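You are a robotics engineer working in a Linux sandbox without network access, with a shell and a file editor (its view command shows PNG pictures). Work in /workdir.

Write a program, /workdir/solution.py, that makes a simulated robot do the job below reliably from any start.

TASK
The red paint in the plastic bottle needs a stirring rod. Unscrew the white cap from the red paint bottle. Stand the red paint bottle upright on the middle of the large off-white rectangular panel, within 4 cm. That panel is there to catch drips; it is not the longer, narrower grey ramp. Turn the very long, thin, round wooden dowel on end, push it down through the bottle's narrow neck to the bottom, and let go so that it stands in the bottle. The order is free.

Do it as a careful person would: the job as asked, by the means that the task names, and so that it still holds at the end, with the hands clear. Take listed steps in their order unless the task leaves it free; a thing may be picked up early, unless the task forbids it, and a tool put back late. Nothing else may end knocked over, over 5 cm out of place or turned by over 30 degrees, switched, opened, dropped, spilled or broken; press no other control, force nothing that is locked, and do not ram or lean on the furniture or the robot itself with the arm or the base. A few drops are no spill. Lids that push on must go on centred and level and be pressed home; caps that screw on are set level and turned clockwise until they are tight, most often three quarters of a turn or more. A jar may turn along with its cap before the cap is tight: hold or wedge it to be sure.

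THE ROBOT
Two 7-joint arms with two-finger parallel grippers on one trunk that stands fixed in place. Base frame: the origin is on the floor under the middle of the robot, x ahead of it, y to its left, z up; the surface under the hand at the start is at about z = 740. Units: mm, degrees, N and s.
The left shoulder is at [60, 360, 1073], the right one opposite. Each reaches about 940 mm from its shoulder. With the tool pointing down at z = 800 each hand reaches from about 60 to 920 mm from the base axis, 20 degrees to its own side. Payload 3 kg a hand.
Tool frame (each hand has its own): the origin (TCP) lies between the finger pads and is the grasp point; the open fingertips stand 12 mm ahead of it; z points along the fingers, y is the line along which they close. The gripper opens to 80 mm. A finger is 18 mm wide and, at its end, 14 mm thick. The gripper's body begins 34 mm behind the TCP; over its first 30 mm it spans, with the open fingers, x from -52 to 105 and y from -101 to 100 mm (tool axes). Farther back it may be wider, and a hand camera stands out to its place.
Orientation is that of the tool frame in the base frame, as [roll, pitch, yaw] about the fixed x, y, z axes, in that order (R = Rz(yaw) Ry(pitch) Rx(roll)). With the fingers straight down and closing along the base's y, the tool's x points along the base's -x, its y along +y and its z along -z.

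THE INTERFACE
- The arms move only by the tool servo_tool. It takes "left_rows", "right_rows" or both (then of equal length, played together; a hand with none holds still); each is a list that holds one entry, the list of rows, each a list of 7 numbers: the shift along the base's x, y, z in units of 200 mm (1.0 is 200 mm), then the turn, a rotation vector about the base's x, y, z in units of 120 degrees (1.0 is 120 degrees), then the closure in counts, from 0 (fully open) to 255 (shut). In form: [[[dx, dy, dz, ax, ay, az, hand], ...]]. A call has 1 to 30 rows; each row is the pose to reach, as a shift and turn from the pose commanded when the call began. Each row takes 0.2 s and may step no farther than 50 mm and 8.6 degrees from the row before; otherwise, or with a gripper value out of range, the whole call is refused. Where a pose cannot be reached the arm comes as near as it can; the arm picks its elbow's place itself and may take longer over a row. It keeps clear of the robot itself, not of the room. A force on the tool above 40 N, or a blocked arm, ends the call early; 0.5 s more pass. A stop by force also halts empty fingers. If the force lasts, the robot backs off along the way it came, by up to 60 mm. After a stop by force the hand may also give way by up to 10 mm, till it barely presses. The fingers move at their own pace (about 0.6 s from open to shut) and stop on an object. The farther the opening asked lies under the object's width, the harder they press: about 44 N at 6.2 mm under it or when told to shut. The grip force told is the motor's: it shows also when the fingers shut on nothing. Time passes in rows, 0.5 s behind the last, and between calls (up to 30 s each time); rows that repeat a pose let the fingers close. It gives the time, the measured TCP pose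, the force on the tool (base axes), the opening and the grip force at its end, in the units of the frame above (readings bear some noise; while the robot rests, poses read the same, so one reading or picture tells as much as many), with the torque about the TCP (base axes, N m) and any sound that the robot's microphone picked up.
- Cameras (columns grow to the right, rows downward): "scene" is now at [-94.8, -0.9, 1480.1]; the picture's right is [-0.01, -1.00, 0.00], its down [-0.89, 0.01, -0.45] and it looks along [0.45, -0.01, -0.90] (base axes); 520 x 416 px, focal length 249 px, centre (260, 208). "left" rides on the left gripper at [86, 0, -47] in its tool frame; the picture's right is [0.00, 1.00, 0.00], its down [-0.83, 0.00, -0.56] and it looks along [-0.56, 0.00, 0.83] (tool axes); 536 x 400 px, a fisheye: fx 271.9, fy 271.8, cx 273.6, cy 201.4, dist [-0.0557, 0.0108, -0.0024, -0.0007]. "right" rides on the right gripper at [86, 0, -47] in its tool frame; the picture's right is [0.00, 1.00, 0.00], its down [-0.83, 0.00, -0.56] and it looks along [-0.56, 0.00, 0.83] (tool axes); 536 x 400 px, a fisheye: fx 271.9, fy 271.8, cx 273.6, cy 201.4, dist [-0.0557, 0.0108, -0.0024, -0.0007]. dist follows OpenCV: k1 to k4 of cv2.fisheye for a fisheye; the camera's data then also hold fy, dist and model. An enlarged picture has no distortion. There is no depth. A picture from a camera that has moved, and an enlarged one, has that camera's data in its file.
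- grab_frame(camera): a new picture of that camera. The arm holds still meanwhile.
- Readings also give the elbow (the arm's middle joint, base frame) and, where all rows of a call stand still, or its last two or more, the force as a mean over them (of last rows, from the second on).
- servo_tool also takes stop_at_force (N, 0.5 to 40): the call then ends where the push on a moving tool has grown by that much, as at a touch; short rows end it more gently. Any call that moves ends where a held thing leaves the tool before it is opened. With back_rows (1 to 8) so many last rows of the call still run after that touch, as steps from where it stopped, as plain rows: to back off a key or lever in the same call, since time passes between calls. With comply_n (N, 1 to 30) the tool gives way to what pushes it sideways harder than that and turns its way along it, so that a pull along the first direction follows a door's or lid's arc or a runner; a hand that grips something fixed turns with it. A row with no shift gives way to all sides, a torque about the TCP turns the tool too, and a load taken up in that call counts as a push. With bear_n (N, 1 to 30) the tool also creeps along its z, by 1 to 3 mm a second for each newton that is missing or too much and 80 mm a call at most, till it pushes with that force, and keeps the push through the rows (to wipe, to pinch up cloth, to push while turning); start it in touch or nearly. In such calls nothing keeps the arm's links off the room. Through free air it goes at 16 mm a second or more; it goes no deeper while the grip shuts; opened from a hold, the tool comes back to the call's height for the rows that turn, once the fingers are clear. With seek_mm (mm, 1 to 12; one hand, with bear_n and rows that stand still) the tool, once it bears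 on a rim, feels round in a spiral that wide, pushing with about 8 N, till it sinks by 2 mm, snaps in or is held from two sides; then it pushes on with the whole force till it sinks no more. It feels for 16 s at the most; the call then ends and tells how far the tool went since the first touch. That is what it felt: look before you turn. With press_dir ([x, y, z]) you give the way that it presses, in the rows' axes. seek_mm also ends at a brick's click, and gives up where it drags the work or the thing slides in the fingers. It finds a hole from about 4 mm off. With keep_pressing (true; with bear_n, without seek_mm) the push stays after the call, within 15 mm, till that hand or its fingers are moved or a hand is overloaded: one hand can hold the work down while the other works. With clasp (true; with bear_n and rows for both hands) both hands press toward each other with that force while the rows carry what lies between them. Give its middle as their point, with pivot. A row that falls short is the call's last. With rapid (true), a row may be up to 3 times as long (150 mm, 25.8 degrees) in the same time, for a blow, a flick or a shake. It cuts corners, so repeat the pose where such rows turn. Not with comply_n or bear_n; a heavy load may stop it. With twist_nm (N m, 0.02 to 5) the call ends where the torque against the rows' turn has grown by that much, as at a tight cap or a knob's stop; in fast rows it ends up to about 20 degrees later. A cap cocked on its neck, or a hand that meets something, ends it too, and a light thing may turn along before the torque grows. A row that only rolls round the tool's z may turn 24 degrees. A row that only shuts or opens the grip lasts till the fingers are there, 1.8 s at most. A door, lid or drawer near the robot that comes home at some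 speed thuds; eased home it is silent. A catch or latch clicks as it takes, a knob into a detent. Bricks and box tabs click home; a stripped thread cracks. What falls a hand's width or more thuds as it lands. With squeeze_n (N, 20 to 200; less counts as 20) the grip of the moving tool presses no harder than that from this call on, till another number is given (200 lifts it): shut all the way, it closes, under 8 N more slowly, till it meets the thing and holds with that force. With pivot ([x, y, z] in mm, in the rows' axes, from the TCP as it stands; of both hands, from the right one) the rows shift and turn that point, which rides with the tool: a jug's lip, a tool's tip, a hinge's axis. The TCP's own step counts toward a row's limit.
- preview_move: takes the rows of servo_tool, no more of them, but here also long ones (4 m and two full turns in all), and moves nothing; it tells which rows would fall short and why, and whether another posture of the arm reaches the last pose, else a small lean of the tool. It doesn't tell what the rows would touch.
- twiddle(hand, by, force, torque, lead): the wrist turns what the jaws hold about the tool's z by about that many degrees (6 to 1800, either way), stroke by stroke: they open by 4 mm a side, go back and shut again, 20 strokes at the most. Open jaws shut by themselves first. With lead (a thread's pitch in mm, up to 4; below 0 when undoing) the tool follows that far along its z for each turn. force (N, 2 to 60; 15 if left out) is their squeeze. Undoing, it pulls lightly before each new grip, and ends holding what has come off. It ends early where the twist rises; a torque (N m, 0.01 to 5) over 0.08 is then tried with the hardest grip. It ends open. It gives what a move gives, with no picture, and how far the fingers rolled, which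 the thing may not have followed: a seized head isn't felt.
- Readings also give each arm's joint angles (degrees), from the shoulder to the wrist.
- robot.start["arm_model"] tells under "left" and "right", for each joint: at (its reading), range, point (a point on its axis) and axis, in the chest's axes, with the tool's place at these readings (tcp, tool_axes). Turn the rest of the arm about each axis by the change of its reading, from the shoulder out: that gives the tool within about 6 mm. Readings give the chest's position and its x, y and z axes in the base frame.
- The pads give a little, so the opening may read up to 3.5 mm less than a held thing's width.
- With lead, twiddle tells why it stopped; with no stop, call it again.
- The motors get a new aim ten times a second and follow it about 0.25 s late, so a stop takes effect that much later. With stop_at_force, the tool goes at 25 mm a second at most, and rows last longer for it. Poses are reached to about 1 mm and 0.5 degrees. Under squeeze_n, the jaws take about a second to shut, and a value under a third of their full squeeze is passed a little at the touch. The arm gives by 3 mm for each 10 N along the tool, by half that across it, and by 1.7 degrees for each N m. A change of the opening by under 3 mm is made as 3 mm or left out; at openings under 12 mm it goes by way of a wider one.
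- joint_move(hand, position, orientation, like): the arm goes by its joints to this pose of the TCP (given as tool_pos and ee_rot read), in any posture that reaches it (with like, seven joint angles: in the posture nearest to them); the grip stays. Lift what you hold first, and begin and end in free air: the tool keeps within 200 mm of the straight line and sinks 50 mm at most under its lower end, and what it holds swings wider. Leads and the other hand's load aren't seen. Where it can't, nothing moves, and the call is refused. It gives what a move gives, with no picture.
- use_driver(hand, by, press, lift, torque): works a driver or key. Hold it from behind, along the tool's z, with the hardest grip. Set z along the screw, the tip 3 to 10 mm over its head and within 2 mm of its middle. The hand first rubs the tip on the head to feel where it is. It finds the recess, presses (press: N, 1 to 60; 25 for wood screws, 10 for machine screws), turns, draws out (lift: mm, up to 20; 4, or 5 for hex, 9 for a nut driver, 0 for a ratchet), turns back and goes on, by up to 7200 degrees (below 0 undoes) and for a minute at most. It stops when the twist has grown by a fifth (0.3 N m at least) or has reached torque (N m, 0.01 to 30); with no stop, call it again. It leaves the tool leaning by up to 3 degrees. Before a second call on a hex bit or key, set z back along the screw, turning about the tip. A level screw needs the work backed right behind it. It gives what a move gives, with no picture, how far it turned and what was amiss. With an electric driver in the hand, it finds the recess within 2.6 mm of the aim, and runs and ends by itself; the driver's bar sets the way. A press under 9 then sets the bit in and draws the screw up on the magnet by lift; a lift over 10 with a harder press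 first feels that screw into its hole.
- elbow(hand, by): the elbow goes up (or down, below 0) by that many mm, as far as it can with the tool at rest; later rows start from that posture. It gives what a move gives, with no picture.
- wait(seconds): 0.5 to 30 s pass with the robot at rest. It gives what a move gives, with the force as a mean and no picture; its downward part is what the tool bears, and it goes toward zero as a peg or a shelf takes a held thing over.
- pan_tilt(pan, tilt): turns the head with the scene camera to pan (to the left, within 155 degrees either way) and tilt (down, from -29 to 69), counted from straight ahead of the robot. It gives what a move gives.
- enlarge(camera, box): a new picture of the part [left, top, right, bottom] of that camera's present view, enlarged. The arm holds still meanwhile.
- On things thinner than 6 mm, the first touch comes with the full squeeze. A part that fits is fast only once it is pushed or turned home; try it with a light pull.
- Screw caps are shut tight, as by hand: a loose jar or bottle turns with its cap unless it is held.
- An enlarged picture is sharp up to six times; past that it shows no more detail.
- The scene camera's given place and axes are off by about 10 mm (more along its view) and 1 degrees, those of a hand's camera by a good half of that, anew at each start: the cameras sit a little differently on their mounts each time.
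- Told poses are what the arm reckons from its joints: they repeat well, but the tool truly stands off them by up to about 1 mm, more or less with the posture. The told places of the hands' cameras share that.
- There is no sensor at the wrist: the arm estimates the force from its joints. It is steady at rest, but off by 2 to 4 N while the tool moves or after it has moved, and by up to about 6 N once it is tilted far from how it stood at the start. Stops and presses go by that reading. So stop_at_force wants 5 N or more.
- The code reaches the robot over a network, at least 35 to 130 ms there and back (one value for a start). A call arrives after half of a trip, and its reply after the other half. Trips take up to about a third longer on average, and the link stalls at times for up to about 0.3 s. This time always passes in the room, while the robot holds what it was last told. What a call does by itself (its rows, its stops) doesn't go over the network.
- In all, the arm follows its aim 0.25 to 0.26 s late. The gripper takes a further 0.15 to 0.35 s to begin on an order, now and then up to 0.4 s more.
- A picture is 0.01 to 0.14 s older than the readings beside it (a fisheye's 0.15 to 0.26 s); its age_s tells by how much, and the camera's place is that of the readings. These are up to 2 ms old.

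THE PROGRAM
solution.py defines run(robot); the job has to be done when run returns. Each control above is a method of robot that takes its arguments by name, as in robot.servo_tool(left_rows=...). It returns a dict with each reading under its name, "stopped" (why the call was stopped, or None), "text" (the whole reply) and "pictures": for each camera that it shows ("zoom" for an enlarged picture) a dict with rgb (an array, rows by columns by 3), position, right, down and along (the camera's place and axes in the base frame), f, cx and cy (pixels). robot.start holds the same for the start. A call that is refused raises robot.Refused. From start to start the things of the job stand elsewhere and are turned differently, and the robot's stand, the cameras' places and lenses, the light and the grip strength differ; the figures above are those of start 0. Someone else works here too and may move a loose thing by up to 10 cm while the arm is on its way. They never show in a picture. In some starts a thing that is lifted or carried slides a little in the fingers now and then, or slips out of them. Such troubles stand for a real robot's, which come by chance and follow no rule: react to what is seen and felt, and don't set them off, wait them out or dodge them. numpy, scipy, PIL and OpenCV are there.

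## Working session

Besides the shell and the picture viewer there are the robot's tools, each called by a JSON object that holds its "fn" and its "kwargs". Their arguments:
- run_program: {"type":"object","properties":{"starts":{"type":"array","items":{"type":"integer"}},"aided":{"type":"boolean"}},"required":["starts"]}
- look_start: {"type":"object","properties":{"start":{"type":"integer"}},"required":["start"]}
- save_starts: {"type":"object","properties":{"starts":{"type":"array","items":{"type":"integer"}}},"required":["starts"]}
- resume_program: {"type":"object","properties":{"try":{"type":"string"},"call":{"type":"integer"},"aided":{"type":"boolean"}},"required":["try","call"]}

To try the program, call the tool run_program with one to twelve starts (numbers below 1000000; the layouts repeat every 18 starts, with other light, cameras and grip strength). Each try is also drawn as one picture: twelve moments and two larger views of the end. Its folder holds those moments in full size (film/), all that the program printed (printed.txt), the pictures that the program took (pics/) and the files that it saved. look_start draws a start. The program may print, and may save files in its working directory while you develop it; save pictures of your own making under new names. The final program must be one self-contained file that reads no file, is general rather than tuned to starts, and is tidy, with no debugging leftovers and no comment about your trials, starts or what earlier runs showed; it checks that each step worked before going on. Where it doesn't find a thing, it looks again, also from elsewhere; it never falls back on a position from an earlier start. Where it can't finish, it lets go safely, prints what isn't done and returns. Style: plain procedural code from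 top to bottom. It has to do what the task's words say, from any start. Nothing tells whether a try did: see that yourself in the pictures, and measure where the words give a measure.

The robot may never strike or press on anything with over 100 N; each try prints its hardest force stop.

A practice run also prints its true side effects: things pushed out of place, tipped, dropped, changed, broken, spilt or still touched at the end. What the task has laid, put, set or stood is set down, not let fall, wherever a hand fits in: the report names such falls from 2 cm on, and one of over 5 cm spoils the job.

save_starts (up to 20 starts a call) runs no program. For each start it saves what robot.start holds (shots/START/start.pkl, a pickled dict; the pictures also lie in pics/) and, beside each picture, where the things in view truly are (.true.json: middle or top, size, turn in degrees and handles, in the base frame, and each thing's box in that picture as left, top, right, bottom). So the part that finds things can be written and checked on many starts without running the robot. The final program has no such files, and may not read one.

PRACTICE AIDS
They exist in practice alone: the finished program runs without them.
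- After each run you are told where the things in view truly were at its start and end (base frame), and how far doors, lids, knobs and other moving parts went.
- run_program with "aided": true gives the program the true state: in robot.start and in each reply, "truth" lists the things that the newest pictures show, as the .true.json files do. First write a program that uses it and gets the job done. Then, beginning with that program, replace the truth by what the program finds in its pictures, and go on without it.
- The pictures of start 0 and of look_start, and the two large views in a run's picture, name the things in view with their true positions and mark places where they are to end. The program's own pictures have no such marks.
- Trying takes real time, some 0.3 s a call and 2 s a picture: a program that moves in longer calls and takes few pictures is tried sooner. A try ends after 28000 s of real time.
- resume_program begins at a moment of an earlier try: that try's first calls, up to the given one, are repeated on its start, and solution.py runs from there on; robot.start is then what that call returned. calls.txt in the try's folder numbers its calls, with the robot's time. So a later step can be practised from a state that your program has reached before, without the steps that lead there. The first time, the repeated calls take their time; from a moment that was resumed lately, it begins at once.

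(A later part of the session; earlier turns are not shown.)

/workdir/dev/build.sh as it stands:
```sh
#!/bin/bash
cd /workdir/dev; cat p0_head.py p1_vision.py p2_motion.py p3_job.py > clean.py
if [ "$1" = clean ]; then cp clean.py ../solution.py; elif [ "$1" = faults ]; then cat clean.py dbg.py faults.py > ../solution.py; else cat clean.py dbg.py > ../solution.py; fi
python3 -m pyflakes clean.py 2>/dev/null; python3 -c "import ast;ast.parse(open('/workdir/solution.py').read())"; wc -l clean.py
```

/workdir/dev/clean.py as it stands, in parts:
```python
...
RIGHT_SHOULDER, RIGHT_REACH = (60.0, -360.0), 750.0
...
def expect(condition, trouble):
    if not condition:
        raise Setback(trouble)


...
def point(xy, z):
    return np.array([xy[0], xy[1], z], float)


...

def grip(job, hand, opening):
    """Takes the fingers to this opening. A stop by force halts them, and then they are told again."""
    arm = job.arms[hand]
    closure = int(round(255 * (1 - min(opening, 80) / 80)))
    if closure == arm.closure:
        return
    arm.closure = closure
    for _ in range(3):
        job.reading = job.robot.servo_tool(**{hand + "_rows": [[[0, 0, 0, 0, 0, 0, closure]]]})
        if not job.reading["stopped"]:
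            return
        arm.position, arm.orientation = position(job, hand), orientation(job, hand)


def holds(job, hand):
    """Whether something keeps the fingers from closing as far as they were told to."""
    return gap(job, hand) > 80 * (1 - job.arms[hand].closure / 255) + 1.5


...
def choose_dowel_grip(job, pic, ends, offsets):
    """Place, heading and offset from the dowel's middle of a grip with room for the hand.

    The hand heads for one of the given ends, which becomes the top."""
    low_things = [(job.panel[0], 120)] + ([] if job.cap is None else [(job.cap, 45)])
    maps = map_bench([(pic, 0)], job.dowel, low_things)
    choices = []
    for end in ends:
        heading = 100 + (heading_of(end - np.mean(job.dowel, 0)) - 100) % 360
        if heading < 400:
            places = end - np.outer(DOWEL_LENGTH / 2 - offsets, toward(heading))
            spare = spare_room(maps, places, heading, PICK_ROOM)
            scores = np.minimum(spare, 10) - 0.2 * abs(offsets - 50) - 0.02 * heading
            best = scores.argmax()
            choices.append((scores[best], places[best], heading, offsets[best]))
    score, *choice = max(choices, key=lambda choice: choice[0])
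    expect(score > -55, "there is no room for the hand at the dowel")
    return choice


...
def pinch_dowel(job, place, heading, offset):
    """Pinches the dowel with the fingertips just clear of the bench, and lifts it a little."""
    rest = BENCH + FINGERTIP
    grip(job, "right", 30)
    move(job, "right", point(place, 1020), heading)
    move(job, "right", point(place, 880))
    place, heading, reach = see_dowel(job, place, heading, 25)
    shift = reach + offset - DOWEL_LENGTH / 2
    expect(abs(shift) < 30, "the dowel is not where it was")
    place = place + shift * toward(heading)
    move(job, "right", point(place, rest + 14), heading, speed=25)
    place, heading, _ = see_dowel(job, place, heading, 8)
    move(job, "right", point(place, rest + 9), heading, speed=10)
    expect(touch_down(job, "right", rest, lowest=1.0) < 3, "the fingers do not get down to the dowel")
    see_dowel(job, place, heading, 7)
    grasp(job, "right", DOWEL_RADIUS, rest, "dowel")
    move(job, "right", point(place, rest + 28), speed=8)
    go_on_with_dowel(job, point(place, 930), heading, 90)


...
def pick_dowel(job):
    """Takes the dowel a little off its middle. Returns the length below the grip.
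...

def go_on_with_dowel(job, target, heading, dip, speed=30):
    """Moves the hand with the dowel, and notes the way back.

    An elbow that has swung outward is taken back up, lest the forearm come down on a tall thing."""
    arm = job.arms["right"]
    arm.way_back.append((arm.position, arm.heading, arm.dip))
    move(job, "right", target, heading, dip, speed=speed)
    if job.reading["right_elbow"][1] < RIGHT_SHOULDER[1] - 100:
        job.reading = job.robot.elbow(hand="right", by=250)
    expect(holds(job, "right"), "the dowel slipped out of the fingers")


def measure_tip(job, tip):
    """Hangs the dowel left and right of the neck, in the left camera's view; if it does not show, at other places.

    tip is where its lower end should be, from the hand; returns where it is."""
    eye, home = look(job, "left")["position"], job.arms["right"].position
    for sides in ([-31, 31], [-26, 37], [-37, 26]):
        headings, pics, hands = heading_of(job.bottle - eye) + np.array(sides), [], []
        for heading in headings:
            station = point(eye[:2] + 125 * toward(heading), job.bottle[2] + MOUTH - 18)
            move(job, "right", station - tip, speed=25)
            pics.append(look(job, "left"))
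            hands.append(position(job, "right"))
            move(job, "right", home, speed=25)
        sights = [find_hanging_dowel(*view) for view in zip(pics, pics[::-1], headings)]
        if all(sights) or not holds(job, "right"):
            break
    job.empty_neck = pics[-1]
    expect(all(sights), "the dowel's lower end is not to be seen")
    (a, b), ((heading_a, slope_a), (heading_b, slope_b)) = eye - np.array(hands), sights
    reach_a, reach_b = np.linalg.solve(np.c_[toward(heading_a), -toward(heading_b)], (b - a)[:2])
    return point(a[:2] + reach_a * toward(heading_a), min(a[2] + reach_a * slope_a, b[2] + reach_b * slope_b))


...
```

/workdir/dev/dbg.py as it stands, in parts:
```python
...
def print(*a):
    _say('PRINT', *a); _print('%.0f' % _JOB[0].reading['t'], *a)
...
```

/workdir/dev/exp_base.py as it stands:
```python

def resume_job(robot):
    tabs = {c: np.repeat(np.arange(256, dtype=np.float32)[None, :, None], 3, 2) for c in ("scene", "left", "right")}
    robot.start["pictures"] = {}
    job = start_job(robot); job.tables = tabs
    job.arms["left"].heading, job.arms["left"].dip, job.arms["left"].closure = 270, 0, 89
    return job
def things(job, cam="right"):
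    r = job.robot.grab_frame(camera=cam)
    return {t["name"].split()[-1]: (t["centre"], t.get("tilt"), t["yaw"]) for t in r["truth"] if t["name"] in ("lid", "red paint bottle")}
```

```bash
cd /workdir; python3 - <<'E'
p='dev/p3_job.py'; s=open(p).read()
old=s[s.index('def go_on_with_dowel('):s.index('def measure_tip(')]
new='''def go_on_with_dowel(job, target, heading, dip, speed=30):
    """Moves the hand with the dowel, and notes the way back."""
    arm = job.arms["right"]
    arm.way_back.append((arm.position, arm.heading, arm.dip))
    move(job, "right", target, heading, dip, speed=speed)
    lift_elbow(job)
    expect(holds(job, "right"), "the dowel slipped out of the fingers")


'''
s=s.replace(old,new)
s=s.replace('''    move(job, "right", point(place, 880))
''','''    move(job, "right", point(place, 880))
    lift_elbow(job)
''')
s=s.replace('np.minimum(spare, 10) - 0.2 * abs(offsets - 50)','np.minimum(spare, 25) - 0.2 * abs(offsets - 50)')
open(p,'w').write(s)
p='dev/p2_motion.py'; s=open(p).read()
s=s.replace('''def grip(job, hand, opening):''','''def lift_elbow(job):
    """Takes the right elbow back up if it has swung outward, where wrist and forearm could meet a tall thing."""
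    if job.reading["right_elbow"][1] < RIGHT_SHOULDER[1] - 70:
        job.reading = job.robot.elbow(hand="right", by=250)


def grip(job, hand, opening):''')
open(p,'w').write(s)
E
dev/build.sh clean; cat dev/clean.py dev/exp_base.py > solution.py
cat >> solution.py <<'E'
def run(robot):
    job = resume_job(robot); job.bottle = np.array([501., 42, 740]); job.panel = (np.array([509., 434]), 58); job.cap = np.array([480., -68])
    job.dowel = job.dowel_home = [np.array([418., -441]), np.array([560., -198])]
    global move, lift_elbow
    def tell(tag):
        r = job.reading; print(tag, r["right_tool_pos"], np.round(r["right_joint angles"]), r["right_elbow"], (r["stopped"] or "")[:40], [l for l in r["text"].split("\n") if "leant" in l or "hardest" in l])
    m, le = move, lift_elbow
    def move(*a, **k):
        try: return m(*a, **k)
        finally: tell("m")
    def lift_elbow(job): le(job); tell("  E")
    print(pick_dowel(job))
E
```

```text
1096 clean.py
```

{"fn": "resume_program", "kwargs": {"try": "076_start857", "call": 95}}

```text
start 857: the program ran to its end; ended at 173 s after 16 calls; force stops 0; side effects: paint red is still touched; dowel is still touched; picture: runs/078_start857/film.png
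truly, at the start (base frame, mm): red paint bottle middle [578.0, 136.0, 806.0], turned 126.0 degrees; spare floor panel middle [509.0, 434.0, 744.0], turned 58.0 degrees; wooden dowel middle [500.0, -222.0, 742.0], turned -30.0 degrees; lid middle [578.0, 136.0, 862.0], turned 126.0 degrees
truly, at the end (base frame, mm): red paint bottle middle [501.0, 42.0, 806.0], turned 127.0 degrees; spare floor panel middle [509.0, 434.0, 744.0], turned 58.0 degrees; wooden dowel middle [489.0, -319.0, 920.0], turned -31.0 degrees; lid middle [480.0, -68.0, 754.0], turned 10.0 degrees; near cab door middle [425.0, -545.0, 899.0], turned to 0.0 degrees (shut 0.0, open 80.0); model skip middle [730.0, 5.0, 763.0], turned 0.0 degrees; truck front wheels middle [512.0, -565.0, 783.0], turned to -0.0 degrees (shut 0.0, open 360.0); model truck middle [512.0, -757.0, 885.0], turned -90.0 degrees; green battery middle [730.0, -350.0, 750.0], turned -86.0 degrees; spare wheel middle [720.0, -245.0, 751.0], turned -90.0 degrees; model timber middle [810.0, -75.0, 747.0], turned -104.0 degrees; yellow wire end middle [702.0, -501.0, 741.0], turned -85.0 degrees; model timber middle [785.0, -138.0, 747.0], turned -85.0 degrees; yellow duster middle [823.0, 156.0, 740.0], its own corners [[723.0, 260.0, 741.0], [717.0, 62.0, 741.0], [916.0, 56.0, 742.0], [922.0, 253.0, 741.0]], 100% lying open; cup of nuts middle [855.0, 15.0, 770.0], turned -90.0 degrees; stray screw middle [763.0, -453.0, 742.0], turned -149.0 degrees
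truly, parts that move: near cab door turns from 0 (shut) to 80 (open) degrees: 0 at the start, 0 to 0 on the way, 0 at the end; far cab door turns from 0 (shut) to 80 (open) degrees: 0 at the start, 0 to 0 on the way, 0 at the end; truck front wheels turns from 0 (shut) to 360 (open) degrees: -0 at the start, -0 to -0 on the way, -0 at the end
m [448.5, -319.3, 1165.2] [-124.   42.  141.  134.  -25.   82.   29.] [13.0, -523.0, 1352.0]  []
m [473.1, -340.1, 1020.3] [-110.   44.  117.  144.  -43.   66.  -24.] [65.0, -566.0, 1326.0]  []
m [473.5, -340.7, 880.1] [-92.  32.  88. 150. -52.  42. -20.] [137.9, -532.0, 1339.1]  []
  E [473.5, -339.7, 880.2] [-94.  11.  93. 153. -22.  30. -41.] [139.0, -420.1, 1384.0]  []
m [478.5, -338.1, 766.0] [-42.  28.  34. 146. -55.  19. -17.] [245.1, -463.0, 1321.0]  []
m [478.4, -337.6, 760.8] [-41.  28.  33. 145. -56.  18. -16.] [249.0, -463.1, 1317.9]  []
m [478.9, -337.8, 754.4] [-40.  30.  32. 144. -57.  18. -14.] [255.1, -464.0, 1314.0]  []
m [478.8, -337.9, 753.6] [-39.  30.  32. 144. -58.  18. -14.] [256.1, -463.9, 1313.0]  []
m [478.1, -337.8, 780.2] [-44.  25.  38. 147. -50.  20. -20.] [232.8, -458.1, 1331.8]  []
m [478.3, -337.4, 930.1] [-57. -16.  63. 151.  23.  39. -73.] [93.1, -275.9, 1386.9]  []
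  E [478.3, -337.4, 930.1] [-57. -16.  63. 151.  23.  39. -73.] [93.1, -275.9, 1386.9]  []
160.5
```

```bash
cd /workdir; dev/build.sh; cp dev/clean.py dev/final_v11.py
```

```text
1096 clean.py
```

{"fn": "run_program", "kwargs": {"starts": [857,856,840,846,825,808,837,813,860,861,862,863]}}

```text
start 857: the program ran to its end; ended at 252 s after 160 calls; force stops 0; side effects: none; picture: runs/079_start857/film.png
truly, at the start (base frame, mm): red paint bottle middle [578.0, 136.0, 806.0], turned 126.0 degrees; spare floor panel middle [509.0, 434.0, 744.0], turned 58.0 degrees; wooden dowel middle [500.0, -222.0, 742.0], turned -30.0 degrees; lid middle [578.0, 136.0, 862.0], turned 126.0 degrees
truly, at the end (base frame, mm): red paint bottle middle [513.0, 434.0, 814.0], turned 127.0 degrees; spare floor panel middle [509.0, 434.0, 744.0], turned 58.0 degrees; wooden dowel middle [513.0, 441.0, 892.0], turned 179.0 degrees; lid middle [480.0, -71.0, 754.0], turned 10.0 degrees; model skip middle [730.0, 5.0, 763.0], turned 0.0 degrees; spare wheel middle [720.0, -245.0, 751.0], turned -90.0 degrees
truly, parts that move: near cab door turns from 0 (shut) to 80 (open) degrees: 0 at the start, 0 to 0 on the way, 0 at the end; far cab door turns from 0 (shut) to 80 (open) degrees: 0 at the start, 0 to 0 on the way, 0 at the end; truck front wheels turns from 0 (shut) to 360 (open) degrees: -0 at the start, -0 to -0 on the way, -0 at the end; drill switch turns from 0 (shut) to 24 (open) degrees: -0 at the start, -0 to -0 on the way, -0 at the end
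252 The open bottle stands on the panel with the dowel in it.
arm contacts: ['elbow call at 141 -> [147.0, -381.0, 1387.0]']

start 856: the program ran to its end; ended at 257 s after 169 calls; force stops 0; side effects: none; picture: runs/079_start856/film.png
truly, at the start (base frame, mm): red paint bottle middle [534.0, 103.0, 806.0], turned 145.0 degrees; spare floor panel middle [465.0, 285.0, 744.0], turned -127.0 degrees; wooden dowel middle [450.0, -222.0, 742.0], turned -30.0 degrees; lid middle [534.0, 103.0, 862.0], turned 145.0 degrees
truly, at the end (base frame, mm): red paint bottle middle [464.0, 281.0, 814.0], turned 142.0 degrees; spare floor panel middle [465.0, 285.0, 744.0], turned -127.0 degrees; wooden dowel middle [471.0, 281.0, 892.0], turned -180.0 degrees; lid middle [458.0, -69.0, 754.0], turned 30.0 degrees; model skip middle [680.0, 5.0, 763.0], turned 0.0 degrees; spare wheel middle [670.0, -245.0, 751.0], turned -90.0 degrees; model timber middle [735.0, -138.0, 747.0], turned -85.0 degrees; model timber middle [760.0, -75.0, 747.0], turned -104.0 degrees; model timber middle [750.0, -160.0, 747.0], turned -86.0 degrees
truly, parts that move: near cab door turns from 0 (shut) to 80 (open) degrees: 0 at the start, 0 to 0 on the way, 0 at the end; far cab door turns from 0 (shut) to 80 (open) degrees: 0 at the start, 0 to 0 on the way, 0 at the end; truck front wheels turns from 0 (shut) to 360 (open) degrees: -0 at the start, -0 to -0 on the way, -0 at the end
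139 Setback: the dowel is not where it was.
257 The open bottle stands on the panel with the dowel in it.
arm contacts: ['elbow call at 136 -> [116.9, -393.1, 1393.0]', 'elbow call at 158 -> [109.0, -396.0, 1393.9]']

start 840: the program ran to its end; ended at 246 s after 156 calls; force stops 0; side effects: none; picture: runs/079_start840/film.png
truly, at the start (base frame, mm): red paint bottle middle [547.0, 92.0, 806.0], turned -95.0 degrees; spare floor panel middle [531.0, 474.0, 744.0], turned -3.0 degrees; wooden dowel middle [500.0, -272.0, 742.0], turned -30.0 degrees; lid middle [547.0, 92.0, 862.0], turned -95.0 degrees; spare wheel middle [720.0, -295.0, 751.0], turned -90.0 degrees; model timber middle [785.0, -188.0, 747.0], turned -85.0 degrees; model skip middle [730.0, -45.0, 763.0], turned 0.0 degrees; model timber middle [800.0, -210.0, 747.0], turned -86.0 degrees; model timber middle [810.0, -125.0, 747.0], turned -104.0 degrees
truly, at the end (base frame, mm): red paint bottle middle [531.0, 472.0, 814.0], turned -98.0 degrees; spare floor panel middle [531.0, 474.0, 744.0], turned -3.0 degrees; wooden dowel middle [530.0, 479.0, 892.0], turned -178.0 degrees; lid middle [468.0, -62.0, 754.0], turned 146.0 degrees; model skip middle [730.0, -45.0, 763.0], turned 0.0 degrees
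truly, parts that move: near cab door turns from 0 (shut) to 80 (open) degrees: 0 at the start, 0 to 0 on the way, 0 at the end; far cab door turns from 0 (shut) to 80 (open) degrees: 0 at the start, 0 to 0 on the way, 0 at the end; truck front wheels turns from 0 (shut) to 360 (open) degrees: -0 at the start, -0 to -0 on the way, -0 at the end; drill switch turns from 0 (shut) to 24 (open) degrees: -0 at the start, -0 to -0 on the way, -0 at the end
246 The open bottle stands on the panel with the dowel in it.
arm contacts: ['elbow call at 135 -> [140.1, -392.9, 1388.1]', 'elbow call at 148 -> [100.9, -409.9, 1392.9]']

start 846: the program ran to its end; ended at 403 s after 246 calls; force stops 0; side effects: none; picture: runs/079_start846/film.png
truly, at the start (base frame, mm): red paint bottle middle [396.0, 56.0, 806.0], turned -92.0 degrees; spare floor panel middle [472.0, 371.0, 744.0], turned -19.0 degrees; wooden dowel middle [450.0, -222.0, 742.0], turned -30.0 degrees; spare wheel middle [670.0, -245.0, 751.0], turned -90.0 degrees; model timber middle [735.0, -138.0, 747.0], turned -85.0 degrees; model timber middle [750.0, -160.0, 747.0], turned -86.0 degrees; model pallet middle [775.0, -255.0, 745.0], turned -99.0 degrees; green battery middle [680.0, -350.0, 750.0], turned -86.0 degrees; lid middle [396.0, 56.0, 862.0], turned -92.0 degrees; far cab door middle [549.0, -545.0, 899.0], turned to 0.0 degrees (shut 0.0, open 80.0); model timber middle [760.0, -75.0, 747.0], turned -104.0 degrees; model skip middle [680.0, 5.0, 763.0], turned 0.0 degrees; blue model drum middle [895.0, -150.0, 771.0], turned -90.0 degrees
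truly, at the end (base frame, mm): red paint bottle middle [472.0, 377.0, 814.0], turned -92.0 degrees; spare floor panel middle [472.0, 371.0, 744.0], turned -19.0 degrees; wooden dowel middle [472.0, 384.0, 892.0], turned -178.0 degrees; lid middle [453.0, -70.0, 754.0], turned 151.0 degrees; model skip middle [680.0, 5.0, 763.0], turned 0.0 degrees; spare wheel middle [670.0, -245.0, 751.0], turned -90.0 degrees; model timber middle [735.0, -138.0, 747.0], turned -85.0 degrees; model timber middle [760.0, -75.0, 747.0], turned -104.0 degrees
truly, parts that move: far cab door turns from 0 (shut) to 80 (open) degrees: 0 at the start, 0 to 0 on the way, 0 at the end; near cab door turns from 0 (shut) to 80 (open) degrees: 0 at the start, 0 to 0 on the way, 0 at the end; truck front wheels turns from 0 (shut) to 360 (open) degrees: -0 at the start, -0 to -0 on the way, -0 at the end
142 Setback: the dowel is not where it was.
192 Setback: the dowel has shifted in the fingers.
259 Setback: the dowel has shifted in the fingers.
402 The open bottle stands on the panel with the dowel in it.
arm contacts: ['elbow call at 139 -> [115.0, -392.1, 1392.9]', 'elbow call at 161 -> [127.1, -397.0, 1390.0]']

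start 825: the program ran to its end; ended at 255 s after 160 calls; force stops 0; side effects: none; picture: runs/079_start825/film.png
truly, at the start (base frame, mm): red paint bottle middle [630.0, -131.0, 806.0], turned 89.0 degrees; spare floor panel middle [464.0, 434.0, 744.0], turned -109.0 degrees; wooden dowel middle [500.0, -272.0, 742.0], turned -30.0 degrees; far cab door middle [599.0, -595.0, 899.0], turned to 0.0 degrees (shut 0.0, open 80.0); lid middle [630.0, -131.0, 862.0], turned 89.0 degrees; near cab door middle [425.0, -595.0, 899.0], turned to 0.0 degrees (shut 0.0, open 80.0); model skip middle [730.0, -45.0, 763.0], turned 0.0 degrees; model truck middle [512.0, -807.0, 885.0], turned -90.0 degrees; yellow duster middle [823.0, 106.0, 740.0], its own corners [[723.0, 210.0, 741.0], [717.0, 12.0, 741.0], [916.0, 6.0, 742.0], [922.0, 203.0, 741.0]], 100% lying open; paint brush middle [814.0, 241.0, 745.0], turned 5.0 degrees
truly, at the end (base frame, mm): red paint bottle middle [475.0, 431.0, 814.0], turned 84.0 degrees; spare floor panel middle [464.0, 434.0, 744.0], turned -109.0 degrees; wooden dowel middle [474.0, 438.0, 892.0], turned 180.0 degrees; lid middle [479.0, -71.0, 754.0], turned -27.0 degrees; model skip middle [730.0, -45.0, 763.0], turned 0.0 degrees
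truly, parts that move: far cab door turns from 0 (shut) to 80 (open) degrees: 0 at the start, 0 to 0 on the way, 0 at the end; near cab door turns from 0 (shut) to 80 (open) degrees: 0 at the start, 0 to 0 on the way, 0 at the end; truck front wheels turns from 0 (shut) to 360 (open) degrees: -0 at the start, -0 to -0 on the way, -0 at the end
255 The open bottle stands on the panel with the dowel in it.
arm contacts: []

start 808: the program ran to its end; ended at 235 s after 150 calls; force stops 0; side effects: none; picture: runs/079_start808/film.png
truly, at the start (base frame, mm): red paint bottle middle [441.0, 38.0, 806.0], turned 60.0 degrees; spare floor panel middle [475.0, 386.0, 744.0], turned -82.0 degrees; wooden dowel middle [450.0, -222.0, 742.0], turned -30.0 degrees; lid middle [441.0, 38.0, 862.0], turned 60.0 degrees
truly, at the end (base frame, mm): red paint bottle middle [468.0, 390.0, 814.0], turned 58.0 degrees; spare floor panel middle [475.0, 386.0, 744.0], turned -82.0 degrees; wooden dowel middle [467.0, 384.0, 892.0], turned 179.0 degrees; lid middle [456.0, -71.0, 754.0], turned -59.0 degrees; model skip middle [680.0, 5.0, 763.0], turned 0.0 degrees; spare wheel middle [670.0, -245.0, 751.0], turned -90.0 degrees; model timber middle [735.0, -138.0, 747.0], turned -85.0 degrees; model timber middle [760.0, -75.0, 747.0], turned -104.0 degrees
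truly, parts that move: near cab door turns from 0 (shut) to 80 (open) degrees: 0 at the start, 0 to 0 on the way, 0 at the end; far cab door turns from 0 (shut) to 80 (open) degrees: 0 at the start, 0 to 0 on the way, 0 at the end; truck front wheels turns from 0 (shut) to 360 (open) degrees: -0 at the start, -0 to -0 on the way, -0 at the end
235 The open bottle stands on the panel with the dowel in it.
arm contacts: []

start 837: the program ran to its end; ended at 333 s after 205 calls; force stops 0; side effects: none; picture: runs/079_start837/film.png
truly, at the start (base frame, mm): red paint bottle middle [415.0, 277.0, 806.0], turned -8.0 degrees; spare floor panel middle [456.0, 525.0, 744.0], turned 139.0 degrees; wooden dowel middle [450.0, -222.0, 742.0], turned -30.0 degrees; lid middle [415.0, 277.0, 862.0], turned -8.0 degrees; model skip middle [680.0, 5.0, 763.0], turned 0.0 degrees
truly, at the end (base frame, mm): red paint bottle middle [461.0, 524.0, 814.0], turned -8.0 degrees; spare floor panel middle [456.0, 525.0, 744.0], turned 139.0 degrees; wooden dowel middle [461.0, 530.0, 892.0], turned -176.0 degrees; lid middle [459.0, -72.0, 754.0], turned -122.0 degrees; model skip middle [680.0, 5.0, 763.0], turned 0.0 degrees; spare wheel middle [670.0, -245.0, 751.0], turned -90.0 degrees; model timber middle [735.0, -138.0, 747.0], turned -85.0 degrees; model timber middle [760.0, -75.0, 747.0], turned -104.0 degrees
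truly, parts that move: near cab door turns from 0 (shut) to 80 (open) degrees: 0 at the start, 0 to 0 on the way, 0 at the end; far cab door turns from 0 (shut) to 80 (open) degrees: 0 at the start, 0 to 0 on the way, 0 at the end; truck front wheels turns from 0 (shut) to 360 (open) degrees: -0 at the start, -0 to -0 on the way, -0 at the end; drill switch turns from 0 (shut) to 24 (open) degrees: -0 at the start, -0 to -0 on the way, -0 at the end
178 Setback: the dowel has shifted in the fingers.
332 The open bottle stands on the panel with the dowel in it.
arm contacts: []

start 813: the program ran to its end; ended at 246 s after 156 calls; force stops 0; side effects: none; picture: runs/079_start813/film.png
truly, at the start (base frame, mm): red paint bottle middle [401.0, 151.0, 806.0], turned 122.0 degrees; spare floor panel middle [465.0, 431.0, 744.0], turned -24.0 degrees; wooden dowel middle [450.0, -172.0, 742.0], turned -30.0 degrees; lid middle [401.0, 151.0, 862.0], turned 121.0 degrees
truly, at the end (base frame, mm): red paint bottle middle [457.0, 429.0, 814.0], turned 119.0 degrees; spare floor panel middle [465.0, 431.0, 744.0], turned -24.0 degrees; wooden dowel middle [456.0, 430.0, 892.0], turned 173.0 degrees; lid middle [434.0, -70.0, 754.0], turned 6.0 degrees; model skip middle [680.0, 55.0, 763.0], turned 0.0 degrees; spare wheel middle [670.0, -195.0, 751.0], turned -90.0 degrees; model timber middle [735.0, -88.0, 747.0], turned -85.0 degrees; model timber middle [750.0, -110.0, 747.0], turned -86.0 degrees; model timber middle [760.0, -25.0, 747.0], turned -104.0 degrees
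truly, parts that move: near cab door turns from 0 (shut) to 80 (open) degrees: 0 at the start, 0 to 0 on the way, 0 at the end; far cab door turns from 0 (shut) to 80 (open) degrees: 0 at the start, 0 to 0 on the way, 0 at the end; truck front wheels turns from 0 (shut) to 360 (open) degrees: -0 at the start, -0 to -0 on the way, -0 at the end
246 The open bottle stands on the panel with the dowel in it.
arm contacts: []

start 860: the program ran to its end; ended at 262 s after 167 calls; force stops 0; side effects: none; picture: runs/079_start860/film.png
truly, at the start (base frame, mm): red paint bottle middle [540.0, 173.0, 806.0], turned 45.0 degrees; spare floor panel middle [508.0, 571.0, 744.0], turned 123.0 degrees; wooden dowel middle [450.0, -172.0, 742.0], turned -30.0 degrees; lid middle [540.0, 173.0, 862.0], turned 45.0 degrees; model skip middle [680.0, 55.0, 763.0], turned 0.0 degrees; spare wheel middle [670.0, -195.0, 751.0], turned -90.0 degrees; model timber middle [735.0, -88.0, 747.0], turned -85.0 degrees; model timber middle [750.0, -110.0, 747.0], turned -86.0 degrees; model timber middle [760.0, -25.0, 747.0], turned -104.0 degrees; cup of nuts middle [805.0, 65.0, 770.0], turned -90.0 degrees; model pallet middle [775.0, -205.0, 745.0], turned -99.0 degrees; green battery middle [680.0, -300.0, 750.0], turned -86.0 degrees
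truly, at the end (base frame, mm): red paint bottle middle [511.0, 570.0, 814.0], turned 45.0 degrees; spare floor panel middle [508.0, 571.0, 744.0], turned 123.0 degrees; wooden dowel middle [512.0, 576.0, 892.0], turned 176.0 degrees; lid middle [435.0, -66.0, 754.0], turned -70.0 degrees; model skip middle [680.0, 55.0, 763.0], turned 0.0 degrees; spare wheel middle [670.0, -195.0, 751.0], turned -90.0 degrees; model timber middle [735.0, -88.0, 747.0], turned -85.0 degrees; model timber middle [750.0, -110.0, 747.0], turned -86.0 degrees; model timber middle [760.0, -25.0, 747.0], turned -104.0 degrees
truly, parts that move: near cab door turns from 0 (shut) to 80 (open) degrees: 0 at the start, 0 to 0 on the way, 0 at the end; far cab door turns from 0 (shut) to 80 (open) degrees: 0 at the start, 0 to 0 on the way, 0 at the end; truck front wheels turns from 0 (shut) to 360 (open) degrees: -0 at the start, -0 to -0 on the way, -0 at the end; drill switch turns from 0 (shut) to 24 (open) degrees: -0 at the start, -0 to -0 on the way, -0 at the end
262 The open bottle stands on the panel with the dowel in it.
arm contacts: ['elbow call at 141 -> [131.0, -385.3, 1390.8]']

start 861: the program ran to its end; ended at 272 s after 163 calls; force stops 0; side effects: none; picture: runs/079_start861/film.png
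truly, at the start (base frame, mm): red paint bottle middle [630.0, -131.0, 806.0], turned 89.0 degrees; spare floor panel middle [464.0, 434.0, 744.0], turned -110.0 degrees; wooden dowel middle [500.0, -272.0, 742.0], turned -30.0 degrees; far cab door middle [599.0, -595.0, 899.0], turned to 0.0 degrees (shut 0.0, open 80.0); lid middle [630.0, -131.0, 862.0], turned 89.0 degrees; near cab door middle [425.0, -595.0, 899.0], turned to 0.0 degrees (shut 0.0, open 80.0); green battery middle [730.0, -400.0, 750.0], turned -86.0 degrees; spare wheel middle [720.0, -295.0, 751.0], turned -90.0 degrees; paint brush middle [814.0, 241.0, 745.0], turned 5.0 degrees; model truck middle [512.0, -807.0, 885.0], turned -90.0 degrees; yellow duster middle [823.0, 106.0, 740.0], its own corners [[723.0, 210.0, 741.0], [717.0, 12.0, 741.0], [916.0, 6.0, 742.0], [922.0, 203.0, 741.0]], 100% lying open; model skip middle [730.0, -45.0, 763.0], turned 0.0 degrees; paint stirrer middle [841.0, 284.0, 744.0], turned -10.0 degrees; truck front wheels middle [512.0, -615.0, 783.0], turned to -0.0 degrees (shut 0.0, open 360.0); yellow wire end middle [702.0, -551.0, 741.0], turned -85.0 degrees; model pallet middle [825.0, -305.0, 745.0], turned -99.0 degrees
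truly, at the end (base frame, mm): red paint bottle middle [456.0, 434.0, 814.0], turned 88.0 degrees; spare floor panel middle [464.0, 434.0, 744.0], turned -110.0 degrees; wooden dowel middle [462.0, 433.0, 892.0], turned 178.0 degrees; lid middle [473.0, -70.0, 754.0], turned -28.0 degrees; model skip middle [730.0, -45.0, 763.0], turned 0.0 degrees
truly, parts that move: far cab door turns from 0 (shut) to 80 (open) degrees: 0 at the start, 0 to 0 on the way, 0 at the end; near cab door turns from 0 (shut) to 80 (open) degrees: 0 at the start, 0 to 0 on the way, 0 at the end; truck front wheels turns from 0 (shut) to 360 (open) degrees: -0 at the start, -0 to -0 on the way, -0 at the end
272 The open bottle stands on the panel with the dowel in it.
arm contacts: ['elbow call at 156 -> [143.1, -391.9, 1387.1]']

start 862: the program ran to its end; ended at 251 s after 159 calls; force stops 0; side effects: none; picture: runs/079_start862/film.png
truly, at the start (base frame, mm): red paint bottle middle [441.0, 38.0, 806.0], turned 60.0 degrees; spare floor panel middle [475.0, 386.0, 744.0], turned -82.0 degrees; wooden dowel middle [450.0, -222.0, 742.0], turned -30.0 degrees; lid middle [441.0, 38.0, 862.0], turned 60.0 degrees; spare wheel middle [670.0, -245.0, 751.0], turned -90.0 degrees; model skip middle [680.0, 5.0, 763.0], turned 0.0 degrees; model timber middle [735.0, -138.0, 747.0], turned -85.0 degrees; model timber middle [750.0, -160.0, 747.0], turned -86.0 degrees
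truly, at the end (base frame, mm): red paint bottle middle [465.0, 379.0, 814.0], turned 56.0 degrees; spare floor panel middle [475.0, 386.0, 744.0], turned -82.0 degrees; wooden dowel middle [464.0, 373.0, 892.0], turned 177.0 degrees; lid middle [458.0, -70.0, 754.0], turned -60.0 degrees; model skip middle [680.0, 5.0, 763.0], turned 0.0 degrees; spare wheel middle [670.0, -245.0, 751.0], turned -90.0 degrees; model timber middle [735.0, -138.0, 747.0], turned -85.0 degrees; model timber middle [760.0, -75.0, 747.0], turned -104.0 degrees
truly, parts that move: near cab door turns from 0 (shut) to 80 (open) degrees: 0 at the start, 0 to 0 on the way, 0 at the end; far cab door turns from 0 (shut) to 80 (open) degrees: 0 at the start, 0 to 0 on the way, 0 at the end; truck front wheels turns from 0 (shut) to 360 (open) degrees: -0 at the start, -0 to -0 on the way, -0 at the end
251 The open bottle stands on the panel with the dowel in it.
arm contacts: []

start 863: the program ran to its end; ended at 237 s after 152 calls; force stops 0; side effects: none; picture: runs/079_start863/film.png
truly, at the start (base frame, mm): red paint bottle middle [582.0, 156.0, 806.0], turned -97.0 degrees; spare floor panel middle [410.0, 251.0, 744.0], turned -82.0 degrees; wooden dowel middle [450.0, -172.0, 742.0], turned -30.0 degrees; lid middle [582.0, 156.0, 862.0], turned -97.0 degrees
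truly, at the end (base frame, mm): red paint bottle middle [404.0, 250.0, 814.0], turned -100.0 degrees; spare floor panel middle [410.0, 251.0, 744.0], turned -82.0 degrees; wooden dowel middle [412.0, 250.0, 892.0], turned -173.0 degrees; lid middle [428.0, -72.0, 754.0], turned 147.0 degrees; model skip middle [680.0, 55.0, 763.0], turned 0.0 degrees; spare wheel middle [670.0, -195.0, 751.0], turned -90.0 degrees; model timber middle [735.0, -88.0, 747.0], turned -85.0 degrees; model timber middle [750.0, -110.0, 747.0], turned -86.0 degrees; model timber middle [760.0, -25.0, 747.0], turned -104.0 degrees
truly, parts that move: near cab door turns from 0 (shut) to 80 (open) degrees: 0 at the start, 0 to 0 on the way, 0 at the end; far cab door turns from 0 (shut) to 80 (open) degrees: 0 at the start, 0 to 0 on the way, 0 at the end; truck front wheels turns from 0 (shut) to 360 (open) degrees: -0 at the start, -0 to -0 on the way, -0 at the end
237 The open bottle stands on the panel with the dowel in it.
arm contacts: ['elbow call at 140 -> [141.0, -412.0, 1385.0]']
```

```bash
cd /workdir; grep -n "measure_tip\|choose_dowel_grip" runs/079_start846/trace.txt runs/079_start837/trace.txt | cut -c1-260; ls runs | tail -20
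```

```text
runs/079_start846/trace.txt:108: 131.1 choose_dowel_grip  -> ([ 423.2 -265.2], 240.01, 50.00) < pick_dowel
runs/079_start846/trace.txt:128: 152.6 choose_dowel_grip  -> ([ 453.3 -315.8], 239.69, 20.00) < pick_dowel
runs/079_start846/trace.txt:150: 184.2 PIC 22 measure_tip<w 
runs/079_start846/trace.txt:152: 186.0 PIC 23 measure_tip<w 
runs/079_start846/trace.txt:155: 189.7 PIC 24 measure_tip<w 
runs/079_start846/trace.txt:157: 191.5 find_hanging_dowel  -> (235.73, -0.17) < measure_tip
runs/079_start846/trace.txt:158: 191.5 find_hanging_dowel  -> (298.45, -0.18) < measure_tip
runs/079_start846/trace.txt:159: 191.5 measure_tip (, [   0.     9.5 -160.5]) -> [  -1.4   11.6 -148. ] < insert_dowel
runs/079_start846/trace.txt:181: 222.4 choose_dowel_grip  -> ([ 453.1 -317.1], 239.68, 20.00) < pick_dowel
runs/079_start846/trace.txt:203: 251.8 PIC 30 measure_tip<w 
runs/079_start846/trace.txt:205: 253.7 PIC 31 measure_tip<w 
runs/079_start846/trace.txt:208: 257.3 PIC 32 measure_tip<w 
runs/079_start846/trace.txt:210: 259.1 find_hanging_dowel  -> (235.45, -0.18) < measure_tip
runs/079_start846/trace.txt:211: 259.1 find_hanging_dowel  -> (298.35, -0.19) < measure_tip
runs/079_start846/trace.txt:212: 259.1 measure_tip (, [   0.     9.5 -160.5]) -> [  -1.3   11.7 -149.5] < insert_dowel
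runs/079_start846/trace.txt:234: 291.0 choose_dowel_grip  -> ([ 453.3 -316.4], 239.69, 20.00) < pick_dowel
runs/079_start846/trace.txt:257: 321.6 PIC 38 measure_tip<w 
runs/079_start846/trace.txt:259: 323.5 PIC 39 measure_tip<w 
runs/079_start846/trace.txt:262: 327.1 PIC 40 measure_tip<w 
runs/079_start846/trace.txt:264: 329.0 find_hanging_dowel  -> (236.49, -0.18) < measure_tip
runs/079_start846/trace.txt:265: 329.0 find_hanging_dowel  -> (298.62, -0.18) < measure_tip
runs/079_start846/trace.txt:266: 329.0 measure_tip (, [   0.     9.5 -160.5]) -> [   0.1    9.8 -150.2] < insert_dowel
runs/079_start837/trace.txt:117: 141.3 choose_dowel_grip  -> ([ 420.8 -267. ], 239.56, 50.00) < pick_dowel
runs/079_start837/trace.txt:139: 170.9 PIC 22 measure_tip<w 
runs/079_start837/trace.txt:141: 172.9 PIC 23 measure_tip<w 
runs/079_start837/trace.txt:144: 176.7 PIC 24 measure_tip<w 
runs/079_start837/trace.txt:146: 178.5 find_hanging_dowel  -> (235.21, 0.18) < measure_tip
runs/079_start837/trace.txt:147: 178.5 find_hanging_dowel  -> (298.45, 0.17) < measure_tip
runs/079_start837/trace.txt:148: 178.5 measure_tip (, [   0.     9.5 -190.5]) -> [  -0.6   12.6 -133.6] < insert_dowel
runs/079_start837/trace.txt:170: 209.7 choose_dowel_grip  -> ([ 391.7 -315.6], 239.01, 50.00) < pick_dowel
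runs/079_start837/trace.txt:192: 240.4 PIC 30 measure_tip<w 
runs/079_start837/trace.txt:194: 242.5 PIC 31 measure_tip<w 
runs/079_start837/trace.txt:197: 246.2 PIC 32 measure_tip<w 
runs/079_start837/trace.txt:199: 248.1 find_hanging_dowel  -> (235.57, -0.29) < measure_tip
runs/079_start837/trace.txt:200: 248.1 find_hanging_dowel  -> (298.95, -0.29) < measure_tip
runs/079_start837/trace.txt:201: 248.1 measure_tip (, [   0.     9.5 -190.5]) -> [   1.1   11.9 -190.3] < insert_dowel
076_start854
076_start855
076_start856
076_start857
076_start858
076_start859
077_start857
078_start857
079_start808
079_start813
079_start825
079_start837
079_start840
079_start846
079_start856
079_start857
079_start860
079_start861
079_start862
079_start863
```

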